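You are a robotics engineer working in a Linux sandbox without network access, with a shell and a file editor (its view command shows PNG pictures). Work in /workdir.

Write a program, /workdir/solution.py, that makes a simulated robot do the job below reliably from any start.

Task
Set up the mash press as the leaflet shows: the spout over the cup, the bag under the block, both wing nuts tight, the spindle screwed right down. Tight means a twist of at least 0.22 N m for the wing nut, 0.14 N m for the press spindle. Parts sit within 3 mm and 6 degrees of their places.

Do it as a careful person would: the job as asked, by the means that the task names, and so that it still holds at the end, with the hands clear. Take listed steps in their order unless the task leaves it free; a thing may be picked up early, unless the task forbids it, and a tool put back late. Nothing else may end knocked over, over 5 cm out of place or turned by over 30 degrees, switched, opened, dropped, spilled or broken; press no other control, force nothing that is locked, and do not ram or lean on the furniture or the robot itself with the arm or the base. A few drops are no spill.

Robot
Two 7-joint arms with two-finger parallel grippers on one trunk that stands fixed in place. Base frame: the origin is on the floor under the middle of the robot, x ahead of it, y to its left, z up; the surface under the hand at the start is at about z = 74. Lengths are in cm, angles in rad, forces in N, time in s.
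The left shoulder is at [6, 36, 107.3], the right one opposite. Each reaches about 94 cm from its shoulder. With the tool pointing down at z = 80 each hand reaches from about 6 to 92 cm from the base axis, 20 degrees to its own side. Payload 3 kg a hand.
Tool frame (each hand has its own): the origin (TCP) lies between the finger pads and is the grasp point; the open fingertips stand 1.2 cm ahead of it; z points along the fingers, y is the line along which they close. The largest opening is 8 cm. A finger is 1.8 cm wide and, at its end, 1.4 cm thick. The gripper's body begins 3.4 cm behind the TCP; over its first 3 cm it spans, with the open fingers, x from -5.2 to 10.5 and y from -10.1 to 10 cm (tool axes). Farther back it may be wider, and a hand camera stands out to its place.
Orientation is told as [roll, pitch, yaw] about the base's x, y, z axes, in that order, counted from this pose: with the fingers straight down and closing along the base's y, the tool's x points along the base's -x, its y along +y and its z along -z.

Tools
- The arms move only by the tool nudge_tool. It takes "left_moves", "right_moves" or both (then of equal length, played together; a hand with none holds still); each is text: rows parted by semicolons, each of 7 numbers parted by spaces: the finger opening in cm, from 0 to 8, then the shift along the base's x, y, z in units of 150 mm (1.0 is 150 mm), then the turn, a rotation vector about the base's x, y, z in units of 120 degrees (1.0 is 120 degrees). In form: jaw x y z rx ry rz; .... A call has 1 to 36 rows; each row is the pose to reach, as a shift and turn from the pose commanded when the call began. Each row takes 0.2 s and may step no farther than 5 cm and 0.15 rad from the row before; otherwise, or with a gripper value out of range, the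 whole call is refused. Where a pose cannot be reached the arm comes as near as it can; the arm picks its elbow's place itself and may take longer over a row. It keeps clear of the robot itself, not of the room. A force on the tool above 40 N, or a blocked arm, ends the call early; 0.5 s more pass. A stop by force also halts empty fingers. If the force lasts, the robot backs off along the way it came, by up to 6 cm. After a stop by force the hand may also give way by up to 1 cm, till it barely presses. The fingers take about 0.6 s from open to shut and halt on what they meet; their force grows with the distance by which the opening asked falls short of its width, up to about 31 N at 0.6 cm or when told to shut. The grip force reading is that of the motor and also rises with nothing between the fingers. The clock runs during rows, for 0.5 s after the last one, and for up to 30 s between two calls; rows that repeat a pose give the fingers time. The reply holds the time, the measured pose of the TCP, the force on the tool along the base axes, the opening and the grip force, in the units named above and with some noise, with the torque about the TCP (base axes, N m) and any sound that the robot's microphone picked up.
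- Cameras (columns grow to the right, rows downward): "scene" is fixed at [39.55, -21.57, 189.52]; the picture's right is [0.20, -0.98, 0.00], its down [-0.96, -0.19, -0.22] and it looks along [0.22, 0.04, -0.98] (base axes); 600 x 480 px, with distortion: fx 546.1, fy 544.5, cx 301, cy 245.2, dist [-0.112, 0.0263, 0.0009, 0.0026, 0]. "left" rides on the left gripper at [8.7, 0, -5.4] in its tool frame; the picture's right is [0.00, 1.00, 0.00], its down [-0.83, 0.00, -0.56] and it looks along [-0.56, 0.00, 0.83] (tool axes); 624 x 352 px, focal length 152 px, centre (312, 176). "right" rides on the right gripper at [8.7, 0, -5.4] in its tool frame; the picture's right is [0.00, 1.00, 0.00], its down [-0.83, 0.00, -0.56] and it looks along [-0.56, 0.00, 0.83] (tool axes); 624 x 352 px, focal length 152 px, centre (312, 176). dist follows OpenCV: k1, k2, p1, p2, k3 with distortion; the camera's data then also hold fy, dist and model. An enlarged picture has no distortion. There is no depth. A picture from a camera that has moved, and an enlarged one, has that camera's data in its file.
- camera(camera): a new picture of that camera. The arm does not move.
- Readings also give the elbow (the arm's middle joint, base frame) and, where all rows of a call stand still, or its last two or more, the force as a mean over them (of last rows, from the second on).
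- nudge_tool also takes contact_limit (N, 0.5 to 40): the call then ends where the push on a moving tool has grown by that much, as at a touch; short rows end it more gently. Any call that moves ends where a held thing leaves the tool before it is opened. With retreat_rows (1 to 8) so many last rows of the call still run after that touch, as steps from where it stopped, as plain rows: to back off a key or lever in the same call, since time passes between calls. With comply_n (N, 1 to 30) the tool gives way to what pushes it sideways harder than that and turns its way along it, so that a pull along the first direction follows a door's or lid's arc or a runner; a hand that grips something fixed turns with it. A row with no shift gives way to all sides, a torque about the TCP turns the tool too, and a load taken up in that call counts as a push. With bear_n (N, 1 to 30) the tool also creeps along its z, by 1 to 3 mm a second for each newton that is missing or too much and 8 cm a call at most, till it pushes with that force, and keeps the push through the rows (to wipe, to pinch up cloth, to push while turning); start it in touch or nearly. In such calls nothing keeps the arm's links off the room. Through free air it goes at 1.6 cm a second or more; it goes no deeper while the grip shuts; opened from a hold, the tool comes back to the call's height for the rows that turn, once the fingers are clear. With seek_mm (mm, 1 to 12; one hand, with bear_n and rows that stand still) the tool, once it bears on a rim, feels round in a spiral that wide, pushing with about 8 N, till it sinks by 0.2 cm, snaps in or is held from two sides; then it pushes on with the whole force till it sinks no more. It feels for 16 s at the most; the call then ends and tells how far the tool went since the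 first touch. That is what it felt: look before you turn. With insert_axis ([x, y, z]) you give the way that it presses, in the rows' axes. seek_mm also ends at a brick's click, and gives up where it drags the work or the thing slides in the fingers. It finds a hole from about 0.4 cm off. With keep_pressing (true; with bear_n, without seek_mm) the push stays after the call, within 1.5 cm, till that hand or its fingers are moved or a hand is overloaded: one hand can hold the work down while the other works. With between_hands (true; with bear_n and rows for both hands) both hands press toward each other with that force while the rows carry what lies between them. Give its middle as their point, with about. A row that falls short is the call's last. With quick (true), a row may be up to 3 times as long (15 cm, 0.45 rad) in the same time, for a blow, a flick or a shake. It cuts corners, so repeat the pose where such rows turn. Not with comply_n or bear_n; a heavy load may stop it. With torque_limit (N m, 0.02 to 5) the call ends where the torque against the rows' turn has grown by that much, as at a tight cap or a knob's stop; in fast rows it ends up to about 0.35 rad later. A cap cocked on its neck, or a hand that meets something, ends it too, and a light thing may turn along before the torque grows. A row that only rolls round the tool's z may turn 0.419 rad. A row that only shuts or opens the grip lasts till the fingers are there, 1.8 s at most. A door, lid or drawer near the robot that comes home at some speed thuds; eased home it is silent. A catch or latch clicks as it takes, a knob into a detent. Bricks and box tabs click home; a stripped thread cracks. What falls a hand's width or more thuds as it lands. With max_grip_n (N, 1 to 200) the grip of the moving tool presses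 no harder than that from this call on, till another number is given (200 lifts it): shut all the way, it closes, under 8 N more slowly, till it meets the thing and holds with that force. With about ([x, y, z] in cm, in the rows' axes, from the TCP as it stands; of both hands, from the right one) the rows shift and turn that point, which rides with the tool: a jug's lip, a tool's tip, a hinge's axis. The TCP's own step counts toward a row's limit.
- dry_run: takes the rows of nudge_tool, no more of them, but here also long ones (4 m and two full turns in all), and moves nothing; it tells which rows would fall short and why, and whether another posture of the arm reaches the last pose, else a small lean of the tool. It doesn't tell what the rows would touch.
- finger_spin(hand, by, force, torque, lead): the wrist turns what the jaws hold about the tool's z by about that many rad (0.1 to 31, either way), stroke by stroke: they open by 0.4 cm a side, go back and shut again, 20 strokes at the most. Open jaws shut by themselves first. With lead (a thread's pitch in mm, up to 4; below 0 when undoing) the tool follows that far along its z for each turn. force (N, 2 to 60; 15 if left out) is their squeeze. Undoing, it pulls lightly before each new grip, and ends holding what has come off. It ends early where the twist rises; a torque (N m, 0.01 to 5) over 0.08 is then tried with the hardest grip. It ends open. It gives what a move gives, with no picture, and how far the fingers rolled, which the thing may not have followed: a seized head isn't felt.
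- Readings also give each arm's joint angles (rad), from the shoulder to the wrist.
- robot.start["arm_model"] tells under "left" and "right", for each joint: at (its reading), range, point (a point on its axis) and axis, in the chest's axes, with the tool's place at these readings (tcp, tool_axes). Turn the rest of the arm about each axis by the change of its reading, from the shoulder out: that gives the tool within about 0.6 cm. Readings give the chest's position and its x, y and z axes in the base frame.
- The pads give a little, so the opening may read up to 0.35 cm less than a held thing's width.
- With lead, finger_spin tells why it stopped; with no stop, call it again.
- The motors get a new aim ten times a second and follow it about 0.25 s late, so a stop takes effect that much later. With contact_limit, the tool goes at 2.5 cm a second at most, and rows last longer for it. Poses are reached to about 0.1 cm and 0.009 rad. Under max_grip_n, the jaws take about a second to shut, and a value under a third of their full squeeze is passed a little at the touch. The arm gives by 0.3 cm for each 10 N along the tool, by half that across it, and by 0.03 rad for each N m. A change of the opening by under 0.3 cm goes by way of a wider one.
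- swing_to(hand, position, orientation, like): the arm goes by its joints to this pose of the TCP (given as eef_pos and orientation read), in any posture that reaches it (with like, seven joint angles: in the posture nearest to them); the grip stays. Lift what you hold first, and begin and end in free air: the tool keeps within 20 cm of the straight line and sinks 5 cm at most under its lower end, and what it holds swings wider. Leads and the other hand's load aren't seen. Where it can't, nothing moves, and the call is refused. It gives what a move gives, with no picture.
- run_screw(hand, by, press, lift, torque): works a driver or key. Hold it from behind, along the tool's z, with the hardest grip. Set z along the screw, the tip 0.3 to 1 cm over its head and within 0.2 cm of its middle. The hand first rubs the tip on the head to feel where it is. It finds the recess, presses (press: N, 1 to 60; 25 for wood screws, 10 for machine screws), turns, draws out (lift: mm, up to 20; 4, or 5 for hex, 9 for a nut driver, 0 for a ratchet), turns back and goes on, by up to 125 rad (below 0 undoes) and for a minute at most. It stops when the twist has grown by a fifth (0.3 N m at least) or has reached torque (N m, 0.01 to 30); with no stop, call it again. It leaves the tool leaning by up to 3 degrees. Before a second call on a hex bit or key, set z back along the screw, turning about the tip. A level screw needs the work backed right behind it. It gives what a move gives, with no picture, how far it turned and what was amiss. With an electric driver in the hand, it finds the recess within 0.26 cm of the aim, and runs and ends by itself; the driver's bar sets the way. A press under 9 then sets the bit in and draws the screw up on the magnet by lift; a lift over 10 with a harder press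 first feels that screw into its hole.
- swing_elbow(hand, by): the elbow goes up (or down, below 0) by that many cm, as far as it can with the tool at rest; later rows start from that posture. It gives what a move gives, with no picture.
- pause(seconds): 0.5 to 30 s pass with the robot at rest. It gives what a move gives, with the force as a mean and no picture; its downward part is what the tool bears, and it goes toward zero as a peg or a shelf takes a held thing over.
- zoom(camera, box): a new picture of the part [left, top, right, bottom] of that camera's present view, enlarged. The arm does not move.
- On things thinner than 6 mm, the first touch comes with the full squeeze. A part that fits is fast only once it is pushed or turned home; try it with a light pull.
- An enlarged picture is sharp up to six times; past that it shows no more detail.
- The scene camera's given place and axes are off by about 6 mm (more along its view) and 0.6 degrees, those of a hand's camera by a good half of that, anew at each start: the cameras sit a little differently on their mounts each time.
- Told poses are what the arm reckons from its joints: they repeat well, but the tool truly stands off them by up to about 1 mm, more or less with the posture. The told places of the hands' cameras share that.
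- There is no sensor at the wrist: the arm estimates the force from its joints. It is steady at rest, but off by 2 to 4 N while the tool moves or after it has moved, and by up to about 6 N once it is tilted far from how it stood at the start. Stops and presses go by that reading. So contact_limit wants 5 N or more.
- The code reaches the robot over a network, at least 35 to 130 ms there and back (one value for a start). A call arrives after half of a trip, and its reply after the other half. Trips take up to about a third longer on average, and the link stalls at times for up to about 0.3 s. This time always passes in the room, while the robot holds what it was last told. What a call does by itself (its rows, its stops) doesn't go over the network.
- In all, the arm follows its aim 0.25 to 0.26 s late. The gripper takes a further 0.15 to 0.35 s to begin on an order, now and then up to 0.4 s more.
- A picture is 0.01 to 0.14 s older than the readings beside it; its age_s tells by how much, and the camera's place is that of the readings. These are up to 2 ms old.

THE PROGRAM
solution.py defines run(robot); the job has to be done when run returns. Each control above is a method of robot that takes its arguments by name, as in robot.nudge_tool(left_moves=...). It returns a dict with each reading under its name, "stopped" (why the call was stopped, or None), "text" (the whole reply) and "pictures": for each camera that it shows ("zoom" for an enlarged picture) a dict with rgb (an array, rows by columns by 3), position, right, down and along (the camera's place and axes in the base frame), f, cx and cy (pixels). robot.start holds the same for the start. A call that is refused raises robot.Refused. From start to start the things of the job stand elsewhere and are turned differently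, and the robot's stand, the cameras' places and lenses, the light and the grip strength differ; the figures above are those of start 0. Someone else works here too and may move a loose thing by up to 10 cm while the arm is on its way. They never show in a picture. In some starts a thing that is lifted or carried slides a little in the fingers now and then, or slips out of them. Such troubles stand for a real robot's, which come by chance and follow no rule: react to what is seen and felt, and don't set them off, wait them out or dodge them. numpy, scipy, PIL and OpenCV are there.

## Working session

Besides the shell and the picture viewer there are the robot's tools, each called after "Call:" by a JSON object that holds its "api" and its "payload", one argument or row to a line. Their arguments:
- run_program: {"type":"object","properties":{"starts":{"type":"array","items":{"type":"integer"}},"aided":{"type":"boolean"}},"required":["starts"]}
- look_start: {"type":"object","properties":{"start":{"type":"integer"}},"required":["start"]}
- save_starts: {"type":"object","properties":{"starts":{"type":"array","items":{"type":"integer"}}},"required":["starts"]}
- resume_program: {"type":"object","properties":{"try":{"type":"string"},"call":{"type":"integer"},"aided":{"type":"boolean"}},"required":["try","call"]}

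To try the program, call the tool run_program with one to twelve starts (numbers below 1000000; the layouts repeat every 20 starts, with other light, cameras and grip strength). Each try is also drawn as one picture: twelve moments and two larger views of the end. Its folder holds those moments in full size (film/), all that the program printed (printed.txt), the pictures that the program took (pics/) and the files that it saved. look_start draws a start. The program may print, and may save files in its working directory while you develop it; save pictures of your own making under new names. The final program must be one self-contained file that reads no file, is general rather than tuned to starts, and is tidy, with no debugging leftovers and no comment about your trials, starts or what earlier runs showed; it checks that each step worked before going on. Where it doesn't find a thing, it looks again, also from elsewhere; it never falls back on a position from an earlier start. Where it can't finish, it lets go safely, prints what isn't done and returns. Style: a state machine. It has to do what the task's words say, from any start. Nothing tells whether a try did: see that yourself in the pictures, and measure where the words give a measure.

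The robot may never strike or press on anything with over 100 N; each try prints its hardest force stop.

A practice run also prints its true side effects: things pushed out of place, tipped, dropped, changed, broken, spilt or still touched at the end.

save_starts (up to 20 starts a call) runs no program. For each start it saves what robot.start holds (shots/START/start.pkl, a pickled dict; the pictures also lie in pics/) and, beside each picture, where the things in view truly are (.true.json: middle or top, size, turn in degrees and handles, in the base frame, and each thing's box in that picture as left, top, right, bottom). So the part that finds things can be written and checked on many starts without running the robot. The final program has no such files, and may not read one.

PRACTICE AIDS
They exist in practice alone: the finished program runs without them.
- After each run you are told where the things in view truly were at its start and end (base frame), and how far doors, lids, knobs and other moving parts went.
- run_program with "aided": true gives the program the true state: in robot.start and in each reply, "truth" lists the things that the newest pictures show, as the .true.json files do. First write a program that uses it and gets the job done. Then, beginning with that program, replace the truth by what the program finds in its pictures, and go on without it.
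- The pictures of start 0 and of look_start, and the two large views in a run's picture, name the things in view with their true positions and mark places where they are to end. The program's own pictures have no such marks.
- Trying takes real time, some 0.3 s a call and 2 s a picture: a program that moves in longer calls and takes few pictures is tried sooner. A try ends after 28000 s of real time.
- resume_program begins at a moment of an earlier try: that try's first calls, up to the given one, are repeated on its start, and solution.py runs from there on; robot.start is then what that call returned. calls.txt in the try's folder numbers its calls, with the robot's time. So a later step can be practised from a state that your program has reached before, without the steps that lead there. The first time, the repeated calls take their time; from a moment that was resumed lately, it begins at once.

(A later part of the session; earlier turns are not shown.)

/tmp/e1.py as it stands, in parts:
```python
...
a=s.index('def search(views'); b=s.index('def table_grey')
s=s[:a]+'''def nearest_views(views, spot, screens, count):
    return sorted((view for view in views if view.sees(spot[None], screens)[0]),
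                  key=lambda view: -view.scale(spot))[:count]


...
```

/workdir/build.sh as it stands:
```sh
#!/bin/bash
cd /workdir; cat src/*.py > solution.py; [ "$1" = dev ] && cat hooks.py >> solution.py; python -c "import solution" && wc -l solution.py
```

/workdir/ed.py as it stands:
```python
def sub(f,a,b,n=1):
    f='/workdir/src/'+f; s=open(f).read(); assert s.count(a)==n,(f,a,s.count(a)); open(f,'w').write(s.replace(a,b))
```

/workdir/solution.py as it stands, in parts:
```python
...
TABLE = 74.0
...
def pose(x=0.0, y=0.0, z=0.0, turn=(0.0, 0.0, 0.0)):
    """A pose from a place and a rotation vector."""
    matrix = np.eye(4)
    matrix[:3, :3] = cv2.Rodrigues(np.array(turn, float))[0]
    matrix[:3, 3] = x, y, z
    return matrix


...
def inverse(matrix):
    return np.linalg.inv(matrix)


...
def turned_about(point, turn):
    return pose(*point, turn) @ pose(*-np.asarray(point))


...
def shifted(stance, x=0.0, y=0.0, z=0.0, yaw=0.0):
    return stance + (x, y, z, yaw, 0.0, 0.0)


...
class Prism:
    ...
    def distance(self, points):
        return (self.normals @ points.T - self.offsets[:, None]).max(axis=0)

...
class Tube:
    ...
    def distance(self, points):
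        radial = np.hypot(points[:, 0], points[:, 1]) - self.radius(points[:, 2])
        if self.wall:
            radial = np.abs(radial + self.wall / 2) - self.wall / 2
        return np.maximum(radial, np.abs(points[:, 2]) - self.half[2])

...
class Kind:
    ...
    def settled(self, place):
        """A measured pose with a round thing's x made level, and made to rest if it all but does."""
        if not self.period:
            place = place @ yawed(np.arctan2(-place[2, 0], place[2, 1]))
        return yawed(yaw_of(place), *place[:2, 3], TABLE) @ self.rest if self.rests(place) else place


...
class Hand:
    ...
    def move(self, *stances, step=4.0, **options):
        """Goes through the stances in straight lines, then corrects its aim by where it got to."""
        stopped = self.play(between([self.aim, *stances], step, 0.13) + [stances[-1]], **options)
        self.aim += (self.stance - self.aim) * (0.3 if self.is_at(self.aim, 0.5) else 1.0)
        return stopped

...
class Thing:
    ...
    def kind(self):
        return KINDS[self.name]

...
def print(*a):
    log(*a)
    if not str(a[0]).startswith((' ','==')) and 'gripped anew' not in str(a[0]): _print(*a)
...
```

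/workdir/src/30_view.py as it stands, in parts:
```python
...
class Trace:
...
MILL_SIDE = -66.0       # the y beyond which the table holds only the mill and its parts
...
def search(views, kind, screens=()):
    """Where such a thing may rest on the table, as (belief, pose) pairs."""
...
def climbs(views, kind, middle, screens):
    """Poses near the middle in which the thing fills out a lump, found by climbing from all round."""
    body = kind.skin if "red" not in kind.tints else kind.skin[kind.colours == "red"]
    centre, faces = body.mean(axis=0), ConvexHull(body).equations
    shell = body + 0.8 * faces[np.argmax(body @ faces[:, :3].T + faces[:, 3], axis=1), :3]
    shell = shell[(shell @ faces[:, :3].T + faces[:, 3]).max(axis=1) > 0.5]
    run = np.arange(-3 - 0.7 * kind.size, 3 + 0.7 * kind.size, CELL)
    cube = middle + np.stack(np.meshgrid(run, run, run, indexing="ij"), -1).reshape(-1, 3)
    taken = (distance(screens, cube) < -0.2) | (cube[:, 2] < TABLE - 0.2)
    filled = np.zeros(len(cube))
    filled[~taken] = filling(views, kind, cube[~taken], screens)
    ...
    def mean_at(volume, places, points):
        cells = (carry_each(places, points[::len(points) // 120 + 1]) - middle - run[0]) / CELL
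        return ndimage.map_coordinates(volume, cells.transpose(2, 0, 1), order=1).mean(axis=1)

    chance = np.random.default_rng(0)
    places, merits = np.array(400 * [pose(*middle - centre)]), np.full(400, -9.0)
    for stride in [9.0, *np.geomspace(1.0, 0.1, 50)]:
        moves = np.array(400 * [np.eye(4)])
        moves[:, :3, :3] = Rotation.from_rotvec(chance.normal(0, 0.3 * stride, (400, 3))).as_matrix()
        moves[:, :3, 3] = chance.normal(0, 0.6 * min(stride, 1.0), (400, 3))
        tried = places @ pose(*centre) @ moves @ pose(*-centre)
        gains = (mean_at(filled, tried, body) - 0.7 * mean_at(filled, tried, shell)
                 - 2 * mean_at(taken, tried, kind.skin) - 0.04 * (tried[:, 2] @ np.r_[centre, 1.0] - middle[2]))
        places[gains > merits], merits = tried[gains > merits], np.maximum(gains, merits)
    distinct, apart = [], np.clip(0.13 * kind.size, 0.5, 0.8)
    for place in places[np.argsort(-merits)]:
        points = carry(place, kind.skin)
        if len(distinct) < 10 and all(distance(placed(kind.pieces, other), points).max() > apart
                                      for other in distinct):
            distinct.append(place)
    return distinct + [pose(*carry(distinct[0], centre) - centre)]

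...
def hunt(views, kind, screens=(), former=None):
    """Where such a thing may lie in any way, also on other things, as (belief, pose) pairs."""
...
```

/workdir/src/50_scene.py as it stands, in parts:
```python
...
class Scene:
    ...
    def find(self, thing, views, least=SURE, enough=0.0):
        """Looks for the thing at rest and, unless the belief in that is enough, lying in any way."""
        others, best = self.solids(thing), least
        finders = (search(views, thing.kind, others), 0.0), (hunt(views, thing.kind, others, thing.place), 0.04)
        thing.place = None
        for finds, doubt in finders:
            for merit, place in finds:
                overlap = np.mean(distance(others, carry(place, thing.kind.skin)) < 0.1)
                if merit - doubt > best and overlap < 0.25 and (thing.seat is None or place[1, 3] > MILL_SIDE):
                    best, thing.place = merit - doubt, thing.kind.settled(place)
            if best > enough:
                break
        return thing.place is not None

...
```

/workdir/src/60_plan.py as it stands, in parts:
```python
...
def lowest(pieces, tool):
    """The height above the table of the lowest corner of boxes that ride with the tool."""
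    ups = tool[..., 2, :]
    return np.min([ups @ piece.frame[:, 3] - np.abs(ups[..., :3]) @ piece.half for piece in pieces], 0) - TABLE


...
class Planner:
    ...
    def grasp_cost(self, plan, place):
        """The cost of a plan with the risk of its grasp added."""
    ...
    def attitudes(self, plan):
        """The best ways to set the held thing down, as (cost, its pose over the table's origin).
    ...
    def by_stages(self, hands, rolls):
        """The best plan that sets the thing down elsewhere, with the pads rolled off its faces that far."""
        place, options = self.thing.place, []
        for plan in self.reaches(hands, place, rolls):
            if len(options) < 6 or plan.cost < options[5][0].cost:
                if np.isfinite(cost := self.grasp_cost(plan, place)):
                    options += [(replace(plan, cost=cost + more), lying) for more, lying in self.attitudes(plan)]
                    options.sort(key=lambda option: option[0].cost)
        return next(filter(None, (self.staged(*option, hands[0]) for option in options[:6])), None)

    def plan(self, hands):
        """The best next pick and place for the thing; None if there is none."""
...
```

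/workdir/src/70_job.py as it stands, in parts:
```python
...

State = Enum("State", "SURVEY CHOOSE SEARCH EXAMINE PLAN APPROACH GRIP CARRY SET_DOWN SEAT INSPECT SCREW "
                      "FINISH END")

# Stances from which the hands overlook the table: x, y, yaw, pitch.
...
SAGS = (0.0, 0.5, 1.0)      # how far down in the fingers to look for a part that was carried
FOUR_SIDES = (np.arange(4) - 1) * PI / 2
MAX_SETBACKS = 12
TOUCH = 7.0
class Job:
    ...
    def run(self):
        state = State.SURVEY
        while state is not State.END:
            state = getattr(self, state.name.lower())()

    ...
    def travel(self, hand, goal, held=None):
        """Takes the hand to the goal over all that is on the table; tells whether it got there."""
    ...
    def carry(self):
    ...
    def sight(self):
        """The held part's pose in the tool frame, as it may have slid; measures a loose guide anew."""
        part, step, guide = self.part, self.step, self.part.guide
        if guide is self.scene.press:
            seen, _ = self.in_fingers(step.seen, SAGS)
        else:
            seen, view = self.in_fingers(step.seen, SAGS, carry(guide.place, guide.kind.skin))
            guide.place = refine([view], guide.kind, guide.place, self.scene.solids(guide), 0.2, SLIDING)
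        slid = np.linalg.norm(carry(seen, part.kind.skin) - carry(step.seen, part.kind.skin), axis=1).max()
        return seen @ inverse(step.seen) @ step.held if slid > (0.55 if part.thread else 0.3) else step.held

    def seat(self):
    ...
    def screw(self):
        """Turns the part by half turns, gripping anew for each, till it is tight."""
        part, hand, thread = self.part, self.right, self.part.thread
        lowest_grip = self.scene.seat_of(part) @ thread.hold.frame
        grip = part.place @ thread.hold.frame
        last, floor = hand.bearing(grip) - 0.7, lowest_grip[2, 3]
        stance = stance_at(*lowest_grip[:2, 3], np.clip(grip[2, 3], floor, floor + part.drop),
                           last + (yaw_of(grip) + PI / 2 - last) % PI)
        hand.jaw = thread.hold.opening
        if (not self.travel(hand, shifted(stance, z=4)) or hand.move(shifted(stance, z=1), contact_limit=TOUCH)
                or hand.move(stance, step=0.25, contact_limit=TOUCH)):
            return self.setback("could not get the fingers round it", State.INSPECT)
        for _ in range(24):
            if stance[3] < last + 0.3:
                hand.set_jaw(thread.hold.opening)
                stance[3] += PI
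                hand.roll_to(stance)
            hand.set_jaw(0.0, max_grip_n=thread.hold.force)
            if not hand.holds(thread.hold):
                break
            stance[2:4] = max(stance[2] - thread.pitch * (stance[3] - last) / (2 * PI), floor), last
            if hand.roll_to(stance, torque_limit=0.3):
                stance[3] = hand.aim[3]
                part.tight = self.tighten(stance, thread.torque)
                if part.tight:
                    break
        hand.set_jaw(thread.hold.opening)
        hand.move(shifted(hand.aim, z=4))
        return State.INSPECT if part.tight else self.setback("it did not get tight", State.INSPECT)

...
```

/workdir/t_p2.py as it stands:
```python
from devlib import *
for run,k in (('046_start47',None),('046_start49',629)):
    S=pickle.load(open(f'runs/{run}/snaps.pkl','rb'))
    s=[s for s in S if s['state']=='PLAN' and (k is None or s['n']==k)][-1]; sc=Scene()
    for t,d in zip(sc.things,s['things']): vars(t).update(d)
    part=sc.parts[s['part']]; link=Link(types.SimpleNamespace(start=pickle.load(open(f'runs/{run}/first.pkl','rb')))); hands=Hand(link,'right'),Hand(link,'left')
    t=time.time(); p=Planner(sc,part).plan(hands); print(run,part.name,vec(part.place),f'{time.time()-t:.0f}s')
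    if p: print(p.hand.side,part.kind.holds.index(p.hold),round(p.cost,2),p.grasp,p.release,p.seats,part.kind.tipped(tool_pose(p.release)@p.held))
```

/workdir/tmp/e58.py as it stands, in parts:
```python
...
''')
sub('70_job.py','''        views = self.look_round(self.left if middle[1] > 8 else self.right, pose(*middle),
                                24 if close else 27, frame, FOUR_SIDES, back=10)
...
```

```bash
cd /workdir && cat finals2.py; python3 finals2.py 045 046 047 2>&1 | tail -40
```

```text
import sys,glob,pickle,numpy as np
np.set_printoptions(precision=1,suppress=True,sign='+')
for d in sorted(sum([glob.glob(f'/workdir/runs/{a}*') for a in sys.argv[1:]],[])):
    try: L=pickle.load(open(d+'/views.pkl','rb'))
    except Exception: continue
    H={}
    for l in L:
        for t in l['truth'] or []:
            h=H.setdefault(t['name'].split()[-1],[]); c=np.array(t['centre'])
            if not h or (h[-1]!=c).any(): h.append(c)
    if H['beam'][-1][2]<91: continue
    o=H['beam'][-1][:2]
    f=lambda n,lo,hi:' '.join(str(c[:2]-o+0.0) for c in H[n] if lo<c[2]<hi and np.hypot(*(c[:2]-o))<1.5)
    print(d.split('/')[-1],'barrel',f('barrel',82,82.4),'| bag held',f('bag',88,99),'in',f('bag',81.8,82.3),'| block',f('block',86.2,86.6))
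045_start31 barrel [+0.1 -0.1] | bag held [-0.1 -0.1] in [-0.1 -0.1] | block [+0.1 +0. ]
045_start32 barrel [+0. +0.] | bag held [+0.  -0.1] in [-0.1 +0. ] | block [+0.  +0.1]
045_start35 barrel [+0.  +0.1] | bag held [+0.1 +0.1] in [+0.1 +0.1] | block [+0.  +0.2]
045_start36 barrel [+0.  -0.1] | bag held [-0.1 -0.2] in [-0.2 -0.1] [-0.1 -0.1] | block [+0.1 +0. ]
045_start37 barrel [+0.1 -0.1] [+0.2 -0.1] | bag held [+0.  -0.1] in [+0.1 -0.1] | block [+0.2 +0. ]
045_start39 barrel [+0.  +0.1] | bag held [-0.1 +0.1] in [+0.  +0.1] | block [+0.1 +0.1]
045_start42 barrel [+0.1 +0. ] [+0.1 +0.1] | bag held [+0.1 +0. ] in [+0.  +0.1] | block [+0.2 +0.1]
045_start45 barrel [+0.1 +0.2] | bag held [+0.1 +0. ] in [+0.1 +0.1] | block [+0.2 +0.3]
046_start40 barrel [+0.  +0.1] [+0. +0.] | bag held [-0.1 +0. ] in [-0.1 +0. ] | block [+0.  +0.1]
046_start41 barrel [+0. +0.] | bag held [-0.1 +0. ] in [-0.1 +0. ] | block [+0. +0.]
046_start44 barrel [+0.1 +0. ] [+0.1 +0.1] | bag held [+0. +0.] in [+0.2 +0.2] | block [+0.1 +0. ]
046_start46 barrel [+0. +0.] | bag held [+0.  +0.1] in [+0.  +0.1] | block [+0. +0.]
046_start47 barrel [+0. +0.] [+0.  -0.1] | bag held  in [-0.1 +0. ] | block [+0.  -0.1]
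046_start49 barrel [+0. +0.] [-0.1 +0. ] | bag held [+0.  -0.1] in [-0.1 +0. ] [+0. +0.] | block [+0. +0.] [-0.1 +0. ]
047_start23 barrel [+0. +0.] | bag held [+0.  +0.1] in [+0. +0.] | block [+0. +0.]
047_start27 barrel [+0. +0.] | bag held [-0.1 +0. ] in [+0. +0.] | block [+0. +0.]
047_start28 barrel [+0.  -0.1] [+0.1 +0. ] | bag held [+0.  -0.2] in [+0.3 +0.3] | block [+0.2 +0.1]
047_start29 barrel [+0.  -0.1] [-0.1 -0.1] | bag held [-0.1 -0.1] in [-0.1 -0.1] | block [-0.1 -0.1]
047_start30 barrel [+0.1 -0.2] | bag held [+0.  -0.1] in [+0.1 +0. ] | block [+0.1 -0.2]
047_start33 barrel [+0. +0.] | bag held [+0. +0.] in [+0.1 +0.1] | block [+0.1 +0. ]
047_start34 barrel [-0.1 +0. ] | bag held [-0.1 +0.1] in [-0.1 +0.1] | block [-0.1 +0. ]
047_start38 barrel [+0. +0.] | bag held [-0.1 +0. ] in [+0.  +0.1] | block [+0.1 +0.1]
```

```bash
cd /workdir && cat t_slid.py; grep -n "stopped\|above\|exceed\|too" runs/047_start34/log.txt | cut -c1-260 | head; grep -h "^   #" runs/047_start34/log.txt | awk '{ $1=$2=$3=$4=""; print }' | grep -o "q5=[-0-9.]* .\+" | cut -d' ' -f2- | cut -c1-60 | sed 's/[0-9.]\+/N/g' | sort | uniq -c
```

```text
from devlib import *
NAMES={'cup':'drip cup','pan':'drip pan','barrel':'perforated barrel','bag':'cassava mash bag','block':'pressing block','beam':'cross beam','nut':'wing nut','spindle':'press spindle'}
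MID={'cup':(0,0,1.75),'pan':(-1.7,0,1),'barrel':(0,0,3.25),'bag':(0,0,2.6),'block':(0,0,1.75),'beam':(0,0,1.4),'nut':(0,0,1.2),'spindle':(0,0,5)}
def cases(pat):
  for d in sorted(sum([glob.glob(f'runs/{p}*') for p in pat],[])):
    V,S,H=load_run(d.split('/')[1])
    for a in S:
        if a['state']=='SEAT' and a['step']['misses'] in(0,4):
            sc,s=scene_at([a],a['n']); part=sc.parts[a['part']]; v=V[min(n for n in V if n>a['n'])]; g=V[max(n for n in V if n<=[s for s in S if s['state']=='CARRY' and s['n']<a['n']][-1]['n'])]
            def true(v):
                c=carry(v.tool@a['step']['held'],np.array(MID[part.name],float)); t=min([t for t in v.log['truth'] if t['name']==NAMES[part.name]],key=lambda t:np.linalg.norm(t['centre']-c)); return t['centre']-c,t['tilt']
            yield d[-7:],a,sc,part,g,v,true(v)[0]-v.tool[:3,:3]@g.tool[:3,:3].T@true(g)[0],true(v)[1]
if __name__=='__main__':
  for d,a,sc,part,g,v,t,tilt in cases(sys.argv[1:]):
    k=part.kind; others=sc.solids(part); mid=np.array(MID[part.name],float); held=a['step']['held']
    others0=[]
    seen0=inverse(g.tool)@refine([g],k,g.tool@held,(),0.4,IN_FINGERS,g.tool)
    p0=v.tool@seen0; old=refine([v],k,p0,others,0.4,IN_FINGERS,v.tool)
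    c=[refine([v],k,pose(z=-z)@p0,others,0.25,IN_FINGERS,v.tool) for z in(0,.5,1.0)]; b=[edge_match([v],k,p,others) for p in c]
    new=c[int(np.argmax(np.array(b)-[0,.02,.04]))]; e=lambda p:carry(p,mid)-carry(p0,mid)
    if max(np.abs(t).max(),np.abs(e(old)).max(),np.abs(e(new)).max())>.17: print(d,part.name[:4],'true',t,tilt,'old',e(old),'%.0f'%np.degrees(tilt_of(old)),'new',e(new),'%.0f'%np.degrees(tilt_of(new)),np.array(b),flush=True)
225:   #184 t=404 l n9 p=[54.01, 12.02, 78.39] o=[0.004, -0.003, -1.042] F=[-1.6, -0.4, 0.7] Tz=0.15 w=5.76 el=131 q1=0.3 q5=-0.2 stopped in row 9 (left hand): the force on the tool changed by as much as was asked; the commanded pose now li
348:   #272 t=570 r n9 p=[77.04, -16.72, 94.2] o=[0.0, 0.002, 0.59] F=[0.6, -1.2, -1.6] Tz=-0.1 w=1.8 el=126 q1=0.4 q5=0.1 stopped in row 8 (right hand): the force on the tool changed by as much as was asked; the commanded pose now l
415:   #338 t=687 r n9 p=[77.1, -16.72, 93.59] o=[-0.002, 0.002, 2.662] F=[4.0, 0.6, -2.2] Tz=0.1 w=1.78 el=125 q1=0.1 q5=-0.1 stopped in row 2 (right hand): the torque grew by the amount asked; the commanded pose is now the measured one
449:   #367 t=731 r n9 p=[77.03, -1.11, 94.34] o=[0.0, -0.15, 0.787] F=[-0.5, -1.3, 0.8] Tz=0.14 w=1.8 el=122 q1=0.6 q5=0.3 stopped in row 8 (right hand): the force on the tool changed by as much as was asked; the commanded pose now l
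517:   #434 t=850 r n9 p=[77.08, -1.12, 93.63] o=[0.002, 0.005, 2.855] F=[1.6, -1.0, -0.9] Tz=0.13 w=1.79 el=117 q1=0.3 q5=-0.3 stopped in row 2 (right hand): the torque grew by the amount asked; the commanded pose is now the measured one
551:   #462 t=899 r n19 p=[77.11, -8.85, 101.57] o=[0.092, -0.796, 1.894] F=[4.1, 0.2, -3.4] Tz=0.28 w=4.87 el=117 q1=-0.1 q5=0.2 stopped in row 8 (right hand): the force on the tool changed by as much as was asked; the commanded pose now l
552:   #464 t=914 r n3 p=[77.01, -8.87, 98.58] o=[0.075, -0.805, 1.909] F=[-4.0, -2.5, -1.8] Tz=0.09 w=4.89 el=117 q1=-0.1 q5=0.2 stopped in row 3 (right hand): the force on the tool passed its limit at 43 N (the readings are from after the the right tool went
598:   #509 t=1001 r n9 p=[77.07, -8.96, 97.69] o=[0.002, -0.005, 1.384] F=[-0.5, -1.0, -0.2] Tz=0.19 w=4.74 el=124 q1=0.2 q5=-0.1 stopped in row 6 (right hand): the torque grew by the amount asked; the commanded pose is now the measured one stops so far: 1, t
     50 None
      1 stopped in row N (left hand): the force on the tool changed 
      3 stopped in row N (right hand): the force on the tool changed
      1 stopped in row N (right hand): the force on the tool passed 
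      3 stopped in row N (right hand): the torque grew by the amount
     49 stops so far: N, the hardest at N N
```

```bash
cd /workdir && for r in runs/04[567]*; do grep -v "^   #" $r/log.txt | grep -A1 "== SEAT" | grep -v "^--" | paste - - | awk -v r=${r#runs/} '{ if (match($0,/slid [0-9.]+/)) { s=substr($0,RSTART+5,RLENGTH-5); if (s>0.3) { sub(/@[0-9]+ t=[0-9]+/,""); sub(/held .*true \[[^\]]*\]/,""); print r,$0 } } }'; done | sed 's/== SEAT//; s/  */ /g' | sort -k2,2 | cut -c1-170
```

```text
046_start44 bag 	 yaw 16.0 tilt 2 err [ 0.08 -0.08 0.29] slid 0.34 change [-0.13 -0.07 -0.27 -0.23 0.81 0.02]
047_start28 bag 	 yaw 11.0 tilt 0 err [-0.07 0.09 0.01] slid 0.46 change [-0.24 -0.31 0.15 -1.82 1.62 0.03]
046_start41 barrel 	 yaw 97.0 tilt 1 err [-0.17 -0.18 0.43] slid 0.44 change [ 0.28 0.22 -0.21 0.63 -0.45 -0.04]
046_start44 beam 	 yaw -91.0 tilt 0 err [ 0.05 -0.02 0.55] slid 0.52 change [ 0. -0.04 -0.42 -0.36 -1.32 -0.33]
047_start23 beam 	 yaw 89.0 tilt 0 err [-0.03 0.05 0.39] slid 0.53 change [-0.02 0.01 -0.44 0.11 1.14 -1.09]
045_start31 block 	 yaw -67.0 tilt 0 err [-0.01 0.03 0.07] slid 0.33 change [ 0.05 -0.02 -0.13 -1.86 2.4 0.03]
045_start42 block 	 yaw -18.0 tilt 0 err [-0.12 0.1 0.36] slid 0.58 change [-0.01 0.14 -0.4 2.62 1.61 -0.03]
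047_start23 block 	 yaw 48.0 tilt 2 err [0.06 0.13 0.41] slid 0.89 change [-0.11 0.16 -0.57 4.69 2.69 0.03]
047_start33 block 	 yaw 29.0 tilt 0 err [-0.03 0.1 -0.03] slid 0.33 change [-0. -0.07 -0.13 -3.51 -0.29 -0.04]
047_start33 nut 	 yaw 37.0 tilt 0 err [-0.11 0.01 0.08] slid 0.31 change [ 0.09 -0.02 -0.18 4.67 -2.28 -1.73]
045_start32 pan 	 yaw -84.0 tilt 4 err [ 0.14 -0.03 1.04] slid 0.72 change [-0.41 -0.15 -0.43 -1.29 0.52 -2.05]
045_start32 pan 	 yaw -85.0 tilt 1 err [0.12 0.07 1.01] slid 0.59 change [-0.36 -0.11 -0.34 -2.06 0.06 -1.79]
045_start32 pan 	 yaw -85.0 tilt 2 err [0.14 0.03 1.07] slid 0.52 change [-0.21 -0.18 -0.22 -1.38 0.27 -2.28]
045_start32 pan 	 yaw -85.0 tilt 3 err [ 0.09 -0.06 1.02] slid 0.69 change [-0.27 -0.16 -0.47 -1.66 0.22 -0.66]
045_start32 pan 	 yaw -85.0 tilt 5 err [0.13 0.03 1.07] slid 0.52 change [-0.17 -0.15 -0.28 -1.17 -0.41 -2.86]
045_start32 pan 	 yaw -86.0 tilt 2 err [ 0.12 -0.02 0.98] slid 0.68 change [-0.27 -0.09 -0.53 -0.95 -0.16 0.07]
045_start32 pan 	 yaw -86.0 tilt 3 err [0.12 0.03 1.05] slid 0.70 change [-0.47 -0.08 -0.38 -2.13 0.37 -1.02]
045_start32 pan 	 yaw -87.0 tilt 2 err [0.14 0.01 1.05] slid 0.59 change [-0.21 -0.18 -0.3 -2.35 -0.47 -3.16]
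045_start32 pan 	 yaw -87.0 tilt 3 err [ 0.1 -0. 1.03] slid 0.66 change [-0.34 -0.15 -0.4 -0.98 0.9 -1.56]
045_start32 pan 	 yaw -87.0 tilt 4 err [ 0.09 -0. 1.09] slid 0.63 change [-0.42 -0.08 -0.37 -1.71 0.33 -1.6 ]
045_start32 pan 	 yaw -87.0 tilt 4 err [ 0.1 -0.03 1.05] slid 0.81 change [-0.2 -0.3 -0.45 -3.27 -0.46 -2.25]
045_start45 pan 	 yaw -90.0 tilt 0 err [ 0.09 -0.06 -0.06] slid 0.31 change [-0.08 0.2 -0.09 0.76 0.28 0.78]
045_start36 spindle 	 yaw 101.0 tilt 1 err [ 0.05 -0.01 -0.02] slid 0.32 change [-0.16 0.27 -0. -0.14 0.87 0.05]
045_start37 spindle 	 yaw 124.0 tilt 1 err [ 0.04 0.15 -0.11] slid 0.51 change [-0.02 0.27 0.05 -1.25 -0.3 -0.31]
045_start42 spindle 	 yaw 124.0 tilt 0 err [-0.01 0.19 0.02] slid 0.38 change [ 0.05 0.22 0.04 -0.86 -0.58 -0.09]
045_start45 spindle 	 yaw -135.0 tilt 0 err [-0.04 -0.06 -0.02] slid 0.36 change [ 0.04 -0.36 0.03 -2.52 -0.43 0.09]
047_start27 spindle 	 yaw 135.0 tilt 0 err [-0.03 0.02 -0.09] slid 0.58 change [-0.09 0.57 -0. 1.73 0.17 0.13]
047_start28 spindle 	 yaw 135.0 tilt 0 err [-0.12 0.05 -0.06] slid 0.44 change [ 0.03 0.43 -0.13 2.79 -0.37 0.02]
047_start34 spindle 	 yaw -157.0 tilt 3 err [-0.23 0.02 0.01] slid 0.68 change [-0.65 0.17 -0.13 0.1 4.04 -0. ]
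047_start38 spindle 	 yaw 101.0 tilt 0 err [ 0.06 -0.01 0.15] slid 0.35 change [-0.1 0.09 0.05 -1.34 0.17 0.06]
```

```bash
cd /workdir && sed -n 535,562p runs/047_start34/log.txt | cut -c1-520; sed -n 462,466p runs/047_start34/calls.txt | cut -c1-400
```

```text
   #450 t=877 r n26 p=[83.75, -38.73, 100.0] o=[0.002, 0.602, 2.461] F=[1.6, 0.7, -2.0] Tz=0.26 w=6.81 el=129 q1=0.0 q5=-0.7 
   #451 t=879 r n6 p=[83.74, -38.71, 82.26] o=[0.002, 0.602, 2.459] F=[1.2, 0.7, -0.2] Tz=0.22 w=6.81 el=121 q1=0.1 q5=-0.8 
   belief 0.48 edge 0.41 colour 0.65 spill 0.07 views [452]
   place [ 86.96 -41.07  75.5 ] tilt 80.0 | true [87.0, -41.0, 75.5] yaw -125.0 tilt 80 err [-0.04 -0.07 -0.  ] cpu 0.3
== GRIP spindle @452 t=879
   #453 t=881 r n3 p=[83.64, -38.47, 78.74] o=[0.002, 0.602, 2.477] F=[0.8, -2.0, -0.8] Tz=0.35 w=6.81 el=118 q1=0.1 q5=-0.8 
   #454 t=884 r n10 p=[83.7, -38.52, 76.2] o=[0.002, 0.602, 2.477] F=[1.9, -1.2, 0.0] Tz=0.29 w=6.81 el=116 q1=0.1 q5=-0.8 
   #455 t=886 r n1 p=[83.7, -38.55, 76.2] o=[0.002, 0.602, 2.485] F=[1.2, -0.7, -0.9] Tz=0.3 w=4.88 el=116 q1=0.1 q5=-0.8 
   held [ 86.97 -41.08  75.48] tilt 80.1 | true [87.1, -41.0, 75.5] yaw -125.0 tilt 80 err [-0.13 -0.08 -0.02] bias 0.40 change [ 0.17 -0.36 -0.04 -3.06 -0.91  0.02]
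== CARRY spindle @456 t=886
   #457 t=893 r n33 p=[77.07, -9.02, 104.48] o=[-0.003, -0.798, 1.965] F=[0.0, -0.8, -2.4] Tz=0.07 w=4.88 el=119 q1=-0.2 q5=0.2 
== SEAT spindle @457 t=893
   #458 elbow swing_elbow [36.3, -35.29, 119.4] q5=0.2 None
   held [ 77.07  -8.98 100.31] tilt 0.2 | true [77.3, -9.0, 100.3] yaw -157.0 tilt 3 err [-0.23  0.02  0.01] slid 0.68 change [-0.65  0.17 -0.13  0.1   4.04 -0.  ]
   #460 t=895 r n2 p=[77.02, -8.8, 103.74] o=[0.105, -0.796, 1.885] F=[0.5, -2.7, -2.4] Tz=0.09 w=4.87 el=117 q1=-0.1 q5=0.2 
   #461 t=897 r n5 p=[76.99, -8.79, 102.81] o=[0.105, -0.796, 1.885] F=[0.7, -2.2, -2.4] Tz=0.08 w=4.87 el=117 q1=-0.1 q5=0.2 
   #462 t=899 r n19 p=[77.11, -8.85, 101.57] o=[0.092, -0.796, 1.894] F=[4.1, 0.2, -3.4] Tz=0.28 w=4.87 el=117 q1=-0.1 q5=0.2 stopped in row 8 (right hand): the force on the tool changed by as much as was asked; the commanded pose now l
   #464 t=914 r n3 p=[77.01, -8.87, 98.58] o=[0.075, -0.805, 1.909] F=[-4.0, -2.5, -1.8] Tz=0.09 w=4.89 el=117 q1=-0.1 q5=0.2 stopped in row 3 (right hand): the force on the tool passed its limit at 43 N (the readings are from after the the right tool went since the first touch: [0.0, 0.0, -0.01] stops so far: 1, the hardest at 43 N
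   #466 t=917 r n1 p=[77.01, -8.87, 98.57] o=[0.075, -0.805, 1.909] F=[-1.2, 0.1, -0.6] Tz=-0.06 w=6.79 el=117 q1=-0.1 q5=0.2  stops so far: 1, the hardest at 43 N
   #467 t=918 r n3 p=[76.95, -8.83, 100.06] o=[0.073, -0.805, 1.911] F=[0.9, -1.0, -1.2] Tz=0.15 w=6.79 el=117 q1=-0.1 q5=0.2  stops so far: 1, the hardest at 43 N
== INSPECT spindle @467 t=918
   #468 elbow swing_elbow [36.9, -33.71, 117.69] q5=0.4 None
   #469 t=922 r n12 p=[75.16, -9.64, 106.42] o=[0.006, 0.0, 1.461] F=[-1.9, -0.2, -2.1] Tz=-0.07 w=6.79 el=127 q1=0.3 q5=-0.1  stops so far: 1, the hardest at 43 N
   #471 t=926 r n15 p=[75.17, -9.64, 106.35] o=[0.002, -0.003, -0.134] F=[2.0, -1.4, 0.0] Tz=0.07 w=6.79 el=127 q1=0.4 q5=0.1  stops so far: 1, the hardest at 43 N
   belief 0.62 edge 0.50 colour 0.79 spill 0.02 views [470, 472]
   seen [76.92 -8.98 94.2 ] tilt 1.1 | true [77.1, -9.0, 94.4] yaw -158.0 tilt 0 err [-0.18  0.02 -0.2 ] off seat [-0.18 -0.1   1.   -0.74  0.82  0.08]
== SCREW spindle @472 t=926
   #473 t=930 r n16 p=[77.0, -8.93, 102.7] o=[0.0, 0.004, 1.567] F=[1.1, 0.2, -1.1] Tz=-0.02 w=6.19 el=124 q1=0.3 q5=-0.1  stops so far: 1, the hardest at 43 N
462 899.1 s nudge_tool
463 900.7 s pause
464 913.9 s nudge_tool
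465 915.4 s pause
466 916.6 s nudge_tool
```

```bash
cd /workdir && cat > tmp/e60.py <<'EOF'
from ed import sub
sub('70_job.py','''        slid = np.linalg.norm(carry(seen, part.kind.skin) - carry(step.seen, part.kind.skin), axis=1).max()
        return seen @ inverse(step.seen) @ step.held if slid > (0.55 if part.thread else 0.3) else step.held
''','''        tool = step.hand.tool
        slide = tool @ seen @ inverse(tool @ step.seen)
        points = carry(tool @ step.held, part.kind.skin)
        shifts = carry(slide, points) - points
        if np.linalg.norm(shifts, axis=1).max() < 0.55 and shifts[:, 2].mean() > -0.2:
            return step.held
        turn = turned_about(points.mean(axis=0), TRUST * Rotation.from_matrix(slide[:3, :3]).as_rotvec())
        return inverse(tool) @ pose(*shifts.mean(axis=0) * (TRUST, TRUST, 1)) @ turn @ tool @ step.held
''')
sub('70_job.py','''FOUR_SIDES =''','''TRUST = 0.6                 # the weight given to a sideways slide or a turn that one picture shows
FOUR_SIDES =''')
EOF
PYTHONPATH=. python3 tmp/e60.py; ./build.sh; awk 'length>105' solution.py | wc -l;  awk 'length>110' solution.py | wc -l; python3 -m pyflakes solution.py 2>&1 | head; for r in runs/04[567]*; do grep -v "^   #" $r/log.txt | grep "^==" | awk -v r=${r#runs/} '{ if ($2=="SEAT" && p=="SEAT") c[$3]++; p=$2 } END { for (k in c) print r,k,c[k] }'; done
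```

```text
1845 solution.py
29
6
python3.13: No module named pyflakes
045_start32 pan 10
047_start30 beam 3
```

```bash
cd /workdir && grep -A40 -m1 "== SEAT beam" runs/047_start30/log.txt | cut -c1-200 | head -42; awk 'length>105 {print FILENAME": "FNR": "length}' src/*.py | tr '\n' ' '
```

```text
== SEAT beam @226 t=443
   held [ 72.25 -14.1   97.5 ] tilt 0.1 | true [72.2, -14.0, 97.5] yaw 90.0 tilt 0 err [ 0.05 -0.1   0.  ] slid 0.06 change [ 0.    0.02 -0.04  0.14  0.1  -0.03]
   #228 t=444 r n2 p=[72.24, -14.09, 96.79] o=[-0.002, -0.002, 1.569] F=[-1.3, -0.1, -2.4] Tz=0.04 w=3.56 el=130 q1=0.4 q5=0.1 
   #229 t=446 r n5 p=[72.25, -14.07, 95.9] o=[-0.002, -0.002, 1.569] F=[0.2, -0.4, 1.0] Tz=0.05 w=3.56 el=130 q1=0.4 q5=0.1 
   #230 t=448 r n20 p=[72.22, -14.03, 94.91] o=[-0.002, -0.002, 1.569] F=[-0.1, 1.0, -1.1] Tz=-0.18 w=3.56 el=129 q1=0.4 q5=0.1 stopped in row 7 (right hand): the force on the tool changed by as much 
   #232 t=451 r n5 p=[72.24, -14.08, 97.24] o=[-0.002, 0.0, 1.576] F=[-0.8, -0.9, -1.7] Tz=-0.19 w=3.56 el=130 q1=0.4 q5=0.1 
== SEAT beam @232 t=451
   held [ 72.24 -14.08  97.04] tilt 0.1 | true [72.2, -14.0, 97.1] yaw 90.0 tilt 1 err [ 0.04 -0.08 -0.06] slid 0.17 change [-0.02  0.03 -0.05  0.53  1.    0.03]
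   #234 t=452 r n2 p=[72.31, -14.18, 96.88] o=[-0.002, -0.002, 1.576] F=[-0.8, 1.1, 0.0] Tz=0.02 w=3.56 el=130 q1=0.4 q5=0.1 
   #235 t=454 r n5 p=[72.34, -14.18, 95.93] o=[0.005, 0.004, 1.568] F=[-0.8, -1.7, -1.8] Tz=-0.13 w=3.56 el=129 q1=0.4 q5=0.1 
   #236 t=456 r n20 p=[72.21, -14.08, 94.92] o=[0.007, 0.002, 1.569] F=[-0.6, -1.2, -0.7] Tz=-0.07 w=3.56 el=129 q1=0.4 q5=0.1 stopped in row 7 (right hand): the force on the tool changed by as much a
   #238 t=459 r n5 p=[72.29, -14.16, 97.25] o=[0.005, 0.004, 1.567] F=[0.1, -0.4, -1.6] Tz=-0.34 w=3.56 el=130 q1=0.4 q5=0.1 
== SEAT beam @238 t=459
   held [ 72.29 -14.16  97.05] tilt 0.4 | true [72.3, -14.1, 97.1] yaw 90.0 tilt 0 err [-0.01 -0.06 -0.05] slid 0.12 change [ 0.03  0.05 -0.02  0.44  0.25  0.05]
   #240 t=461 r n2 p=[72.38, -14.0, 96.85] o=[-0.002, -0.002, 1.576] F=[-0.4, -0.5, 0.7] Tz=-0.03 w=3.56 el=130 q1=0.4 q5=0.1 
   #241 t=462 r n5 p=[72.36, -14.0, 95.92] o=[-0.002, 0.0, 1.576] F=[-1.7, 0.1, 0.0] Tz=-0.12 w=3.56 el=129 q1=0.4 q5=0.1 
   #242 t=464 r n20 p=[72.33, -14.03, 95.02] o=[-0.002, 0.002, 1.574] F=[-1.4, 0.7, 0.7] Tz=-0.14 w=3.56 el=129 q1=0.4 q5=0.1 stopped in row 7 (right hand): the force on the tool changed by as much as
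   #244 t=468 r n5 p=[72.36, -14.0, 97.26] o=[-0.004, 0.002, 1.574] F=[-0.8, -1.3, -1.1] Tz=-0.12 w=3.56 el=130 q1=0.4 q5=0.0 
== SEAT beam @244 t=468
   held [ 72.36 -14.    97.06] tilt 0.3 | true [72.3, -14.0, 97.1] yaw 90.0 tilt 0 err [ 0.06 -0.   -0.04] slid 0.09 change [ 0.01 -0.03 -0.05 -0.15  0.3   0.03]
   #246 t=469 r n2 p=[72.17, -13.9, 96.8] o=[-0.003, 0.002, 1.565] F=[-0.7, -0.2, -0.5] Tz=-0.16 w=3.56 el=130 q1=0.4 q5=0.0 
   #247 t=470 r n5 p=[72.13, -13.92, 95.87] o=[-0.002, 0.002, 1.565] F=[-0.5, -0.6, -1.4] Tz=-0.12 w=3.56 el=130 q1=0.4 q5=0.1 
   #248 t=475 r n20 p=[72.15, -13.95, 92.1] o=[-0.003, 0.003, 1.567] F=[-0.7, 0.9, 0.4] Tz=-0.13 w=3.56 el=128 q1=0.4 q5=0.0 stopped in row 19 (right hand): the force on the tool changed by as much as
   #250 t=477 r n1 p=[72.15, -13.96, 92.09] o=[0.002, -0.004, 1.567] F=[-1.7, 0.5, -0.3] Tz=-0.15 w=5.36 el=128 q1=0.4 q5=0.1 
   #251 t=479 r n3 p=[72.11, -13.98, 93.59] o=[0.002, -0.004, 1.567] F=[-0.9, -0.7, -0.6] Tz=-0.06 w=5.36 el=129 q1=0.4 q5=0.1 
== INSPECT beam @251 t=479
   #252 t=480 r n4 p=[72.17, -14.12, 99.35] o=[0.003, 0.0, 1.426] F=[0.8, -0.3, -1.4] Tz=-0.16 w=5.36 el=130 q1=0.4 q5=0.1 
   #254 t=484 r n15 p=[72.22, -14.11, 99.37] o=[-0.002, 0.002, -0.18] F=[0.2, 1.2, 0.9] Tz=-0.02 w=5.36 el=130 q1=0.6 q5=0.2 
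   belief 0.72 edge 0.80 colour 0.78 spill 0.09 views [253, 255]
   seen [ 72.2  -14.06  91.47] tilt 0.8 | true [72.1, -13.9, 91.4] yaw 90.0 tilt 0 err [ 0.1  -0.16  0.07] off seat [ 0.01  0.04  0.07  0.03 -0.76  0.32]
== CHOOSE beam @255 t=484
== PLAN nut @255 t=484
   plan right hold 0 cost 0.3 grasp [ 67.74 -41.12  75.5    1.49  -0.     0.  ] release [ 72.2  -21.89  94.2    0.59  -0.     0.  ] seats True tipped 0.00>0.00 cpu 0.1
== APPROACH nut @255 t=484
   #256 elbow swing_elbow [26.8, -25.19, 130.01] q5=0.2 None
   #257 t=489 r n15 p=[67.7, -41.08, 92.03] o=[0.0, 0.0, 1.494] F=[-0.6, -0.5, 0.2] Tz=-0.09 w=3.76 el=133 q1=0.1 q5=0.1 
   #258 t=490 r n4 p=[67.75, -41.17, 81.47] o=[0.0, 0.0, 1.494] F=[-1.3, -0.7, 1.7] Tz=0.13 w=3.76 el=129 q1=0.1 q5=0.2 
   belief 0.77 edge 0.80 colour 0.75 spill 0.00 views [259]
   place [ 67.67 -40.99  75.2 ] tilt 0.0 | true [67.6, -40.9, 75.2] yaw -94.0 tilt 0 err [ 0.07 -0.09  0.  ] cpu 0.2
== GRIP nut @259 t=490
   #260 elbow swing_elbow [30.49, -35.51, 128.89] q5=0.2 None
src/30_view.py: 81: 108 src/30_view.py: 363: 106 src/30_view.py: 397: 112 src/30_view.py: 412: 110 src/30_view.py: 422: 110 src/50_scene.py: 86: 112 src/50_scene.py: 91: 111 src/60_plan.py: 22: 111 src/60_plan.py: 102: 110 src/60_plan.py: 110: 106 src/60_plan.py: 154: 108 src/60_plan.py: 178: 108 src/60_plan.py: 187: 107 src/60_plan.py: 201: 108 src/60_plan.py: 206: 113 src/60_plan.py: 243: 107 src/60_plan.py: 256: 108 src/60_plan.py: 257: 106 src/70_job.py: 3: 106 src/70_job.py: 102: 108 src/70_job.py: 103: 107 src/70_job.py: 105: 110 src/70_job.py: 155: 106 src/70_job.py: 184: 109 src/70_job.py: 193: 110 src/70_job.py: 272: 106 src/70_job.py: 296: 108 src/70_job.py: 305: 110 src/70_job.py: 329: 111 
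```

```bash
cd /workdir && cat > tmp/e61.py <<'EOF'
from ed import sub
sub('30_view.py','''        gains = (mean_at(filled, tried, body) - 0.7 * mean_at(filled, tried, shell)
                 - 2 * mean_at(taken, tried, kind.skin) - 0.04 * (tried[:, 2] @ np.r_[centre, 1.0] - middle[2]))
''','''        heights = tried[:, 2] @ np.r_[centre, 1.0] - middle[2]
        gains = (mean_at(filled, tried, body) - 0.7 * mean_at(filled, tried, shell)
                 - 2 * mean_at(taken, tried, kind.skin) - 0.04 * heights)
''')
sub('30_view.py','''    """Poses near the middle in which the thing fills out a lump, found by climbing from all round."""
''','''    """Poses in which the thing fills out the lump at this middle, found by random search; one upright."""
''')
sub('50_scene.py','''        finders = (search(views, thing.kind, others), 0.0), (hunt(views, thing.kind, others, thing.place), 0.04)
        thing.place = None
        for finds, doubt in finders:
            for merit, place in finds:
                overlap = np.mean(distance(others, carry(place, thing.kind.skin)) < 0.1)
                if merit - doubt > best and overlap < 0.25 and (thing.seat is None or place[1, 3] > MILL_SIDE):
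                    best, thing.place = merit - doubt, thing.kind.settled(place)
''','''        kind, former, thing.place = thing.kind, thing.place, None
        for finds, doubt in (search(views, kind, others), 0.0), (hunt(views, kind, others, former), 0.04):
            for merit, place in finds:
                overlap = np.mean(distance(others, carry(place, kind.skin)) < 0.1)
                on_its_side = thing.seat is None or place[1, 3] > MILL_SIDE
                if merit - doubt > best and overlap < 0.25 and on_its_side:
                    best, thing.place = merit - doubt, kind.settled(place)
'''.replace('on_its_side','in_range'))
sub('60_plan.py','''    return np.min([ups @ piece.frame[:, 3] - np.abs(ups[..., :3]) @ piece.half for piece in pieces], 0) - TABLE
''','''    corners = [ups @ piece.frame[:, 3] - np.abs(ups[..., :3]) @ piece.half for piece in pieces]
    return np.min(corners, axis=0) - TABLE
''')
sub('60_plan.py','''            if len(options) < 6 or plan.cost < options[5][0].cost:
                if np.isfinite(cost := self.grasp_cost(plan, place)):
                    options += [(replace(plan, cost=cost + more), lying) for more, lying in self.attitudes(plan)]
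                    options.sort(key=lambda option: option[0].cost)
''','''            promising = len(options) < 6 or plan.cost < options[5][0].cost
            if promising and np.isfinite(cost := self.grasp_cost(plan, place)):
                options += [(replace(plan, cost=cost + more), lying) for more, lying in self.attitudes(plan)]
                options.sort(key=lambda option: option[0].cost)
''')
sub('70_job.py','''        if (not self.travel(hand, shifted(stance, z=4)) or hand.move(shifted(stance, z=1), contact_limit=TOUCH)
                or hand.move(stance, step=0.25, contact_limit=TOUCH)):
''','''        if (not self.travel(hand, shifted(stance, z=4))
                or hand.move(shifted(stance, z=1), contact_limit=TOUCH)
                or hand.move(stance, step=0.25, contact_limit=TOUCH)):
''')
sub('70_job.py','''State = Enum("State", "SURVEY CHOOSE SEARCH EXAMINE PLAN APPROACH GRIP CARRY SET_DOWN SEAT INSPECT SCREW "
                      "FINISH END")
''','''class State(Enum):
    """Each state names the method of Job that works it."""
    SURVEY = "survey"           # overlook the whole table
    CHOOSE = "choose"           # take up the leaflet's next step
    SEARCH = "search"           # look round where the part was last
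    EXAMINE = "examine"         # look closely at a part that has fallen over
    PLAN = "plan"
    APPROACH = "approach"
    GRIP = "grip"
    CARRY = "carry"
    SET_DOWN = "set_down"       # on the table, to be gripped anew
    SEAT = "seat"
    INSPECT = "inspect"
    SCREW = "screw"
    FINISH = "finish"
    END = None

''')
sub('70_job.py','getattr(self, state.name.lower())()','getattr(self, state.value)()')
EOF
PYTHONPATH=. python3 tmp/e61.py; ./build.sh; awk 'length>110' solution.py | wc -l; python3 - <<'EOF'
import ast,re
s=open('/workdir/solution.py').read(); t=ast.parse(s)
names=[n.name for n in ast.walk(t) if isinstance(n,(ast.FunctionDef,ast.ClassDef))]+[x.id for n in t.body if isinstance(n,ast.Assign) for tt in n.targets for x in ast.walk(tt) if isinstance(x,ast.Name)]+[a.name for n in t.body if isinstance(n,ast.ImportFrom) for a in n.names]
print([n for n in set(names) if len(re.findall(r'\b'+n+r'\b',s))<2])
print([c for c in re.findall(r'^    "(\w+)": \(\(',s,re.M) if s.count('"'+c+'"')<2])
EOF
timeout 200 python3 -u t_p2.py; rm -rf src_v4; cp -r src src_v4
```

```text
1863 solution.py
0
[]
[]
046_start47 nut [ 63.84  -5.68  74.     0.     0.   -75.01] 3s
right 3 4.54 [63.84 -5.68 76.65  0.11 -0.35 -0.04] [54.    4.   77.05  0.64 -0.28 -0.21] False 0.0
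046_start49 spindle [  71.17  -19.4    83.63    0.1    -2.01 -174.18] 6s
right 5 2.9 [ 71.15 -19.19  92.83   0.11   0.02  -0.45] [ 55.21 -46.09  76.48  -1.05   0.78   0.45] False -0.046263402744408655
```

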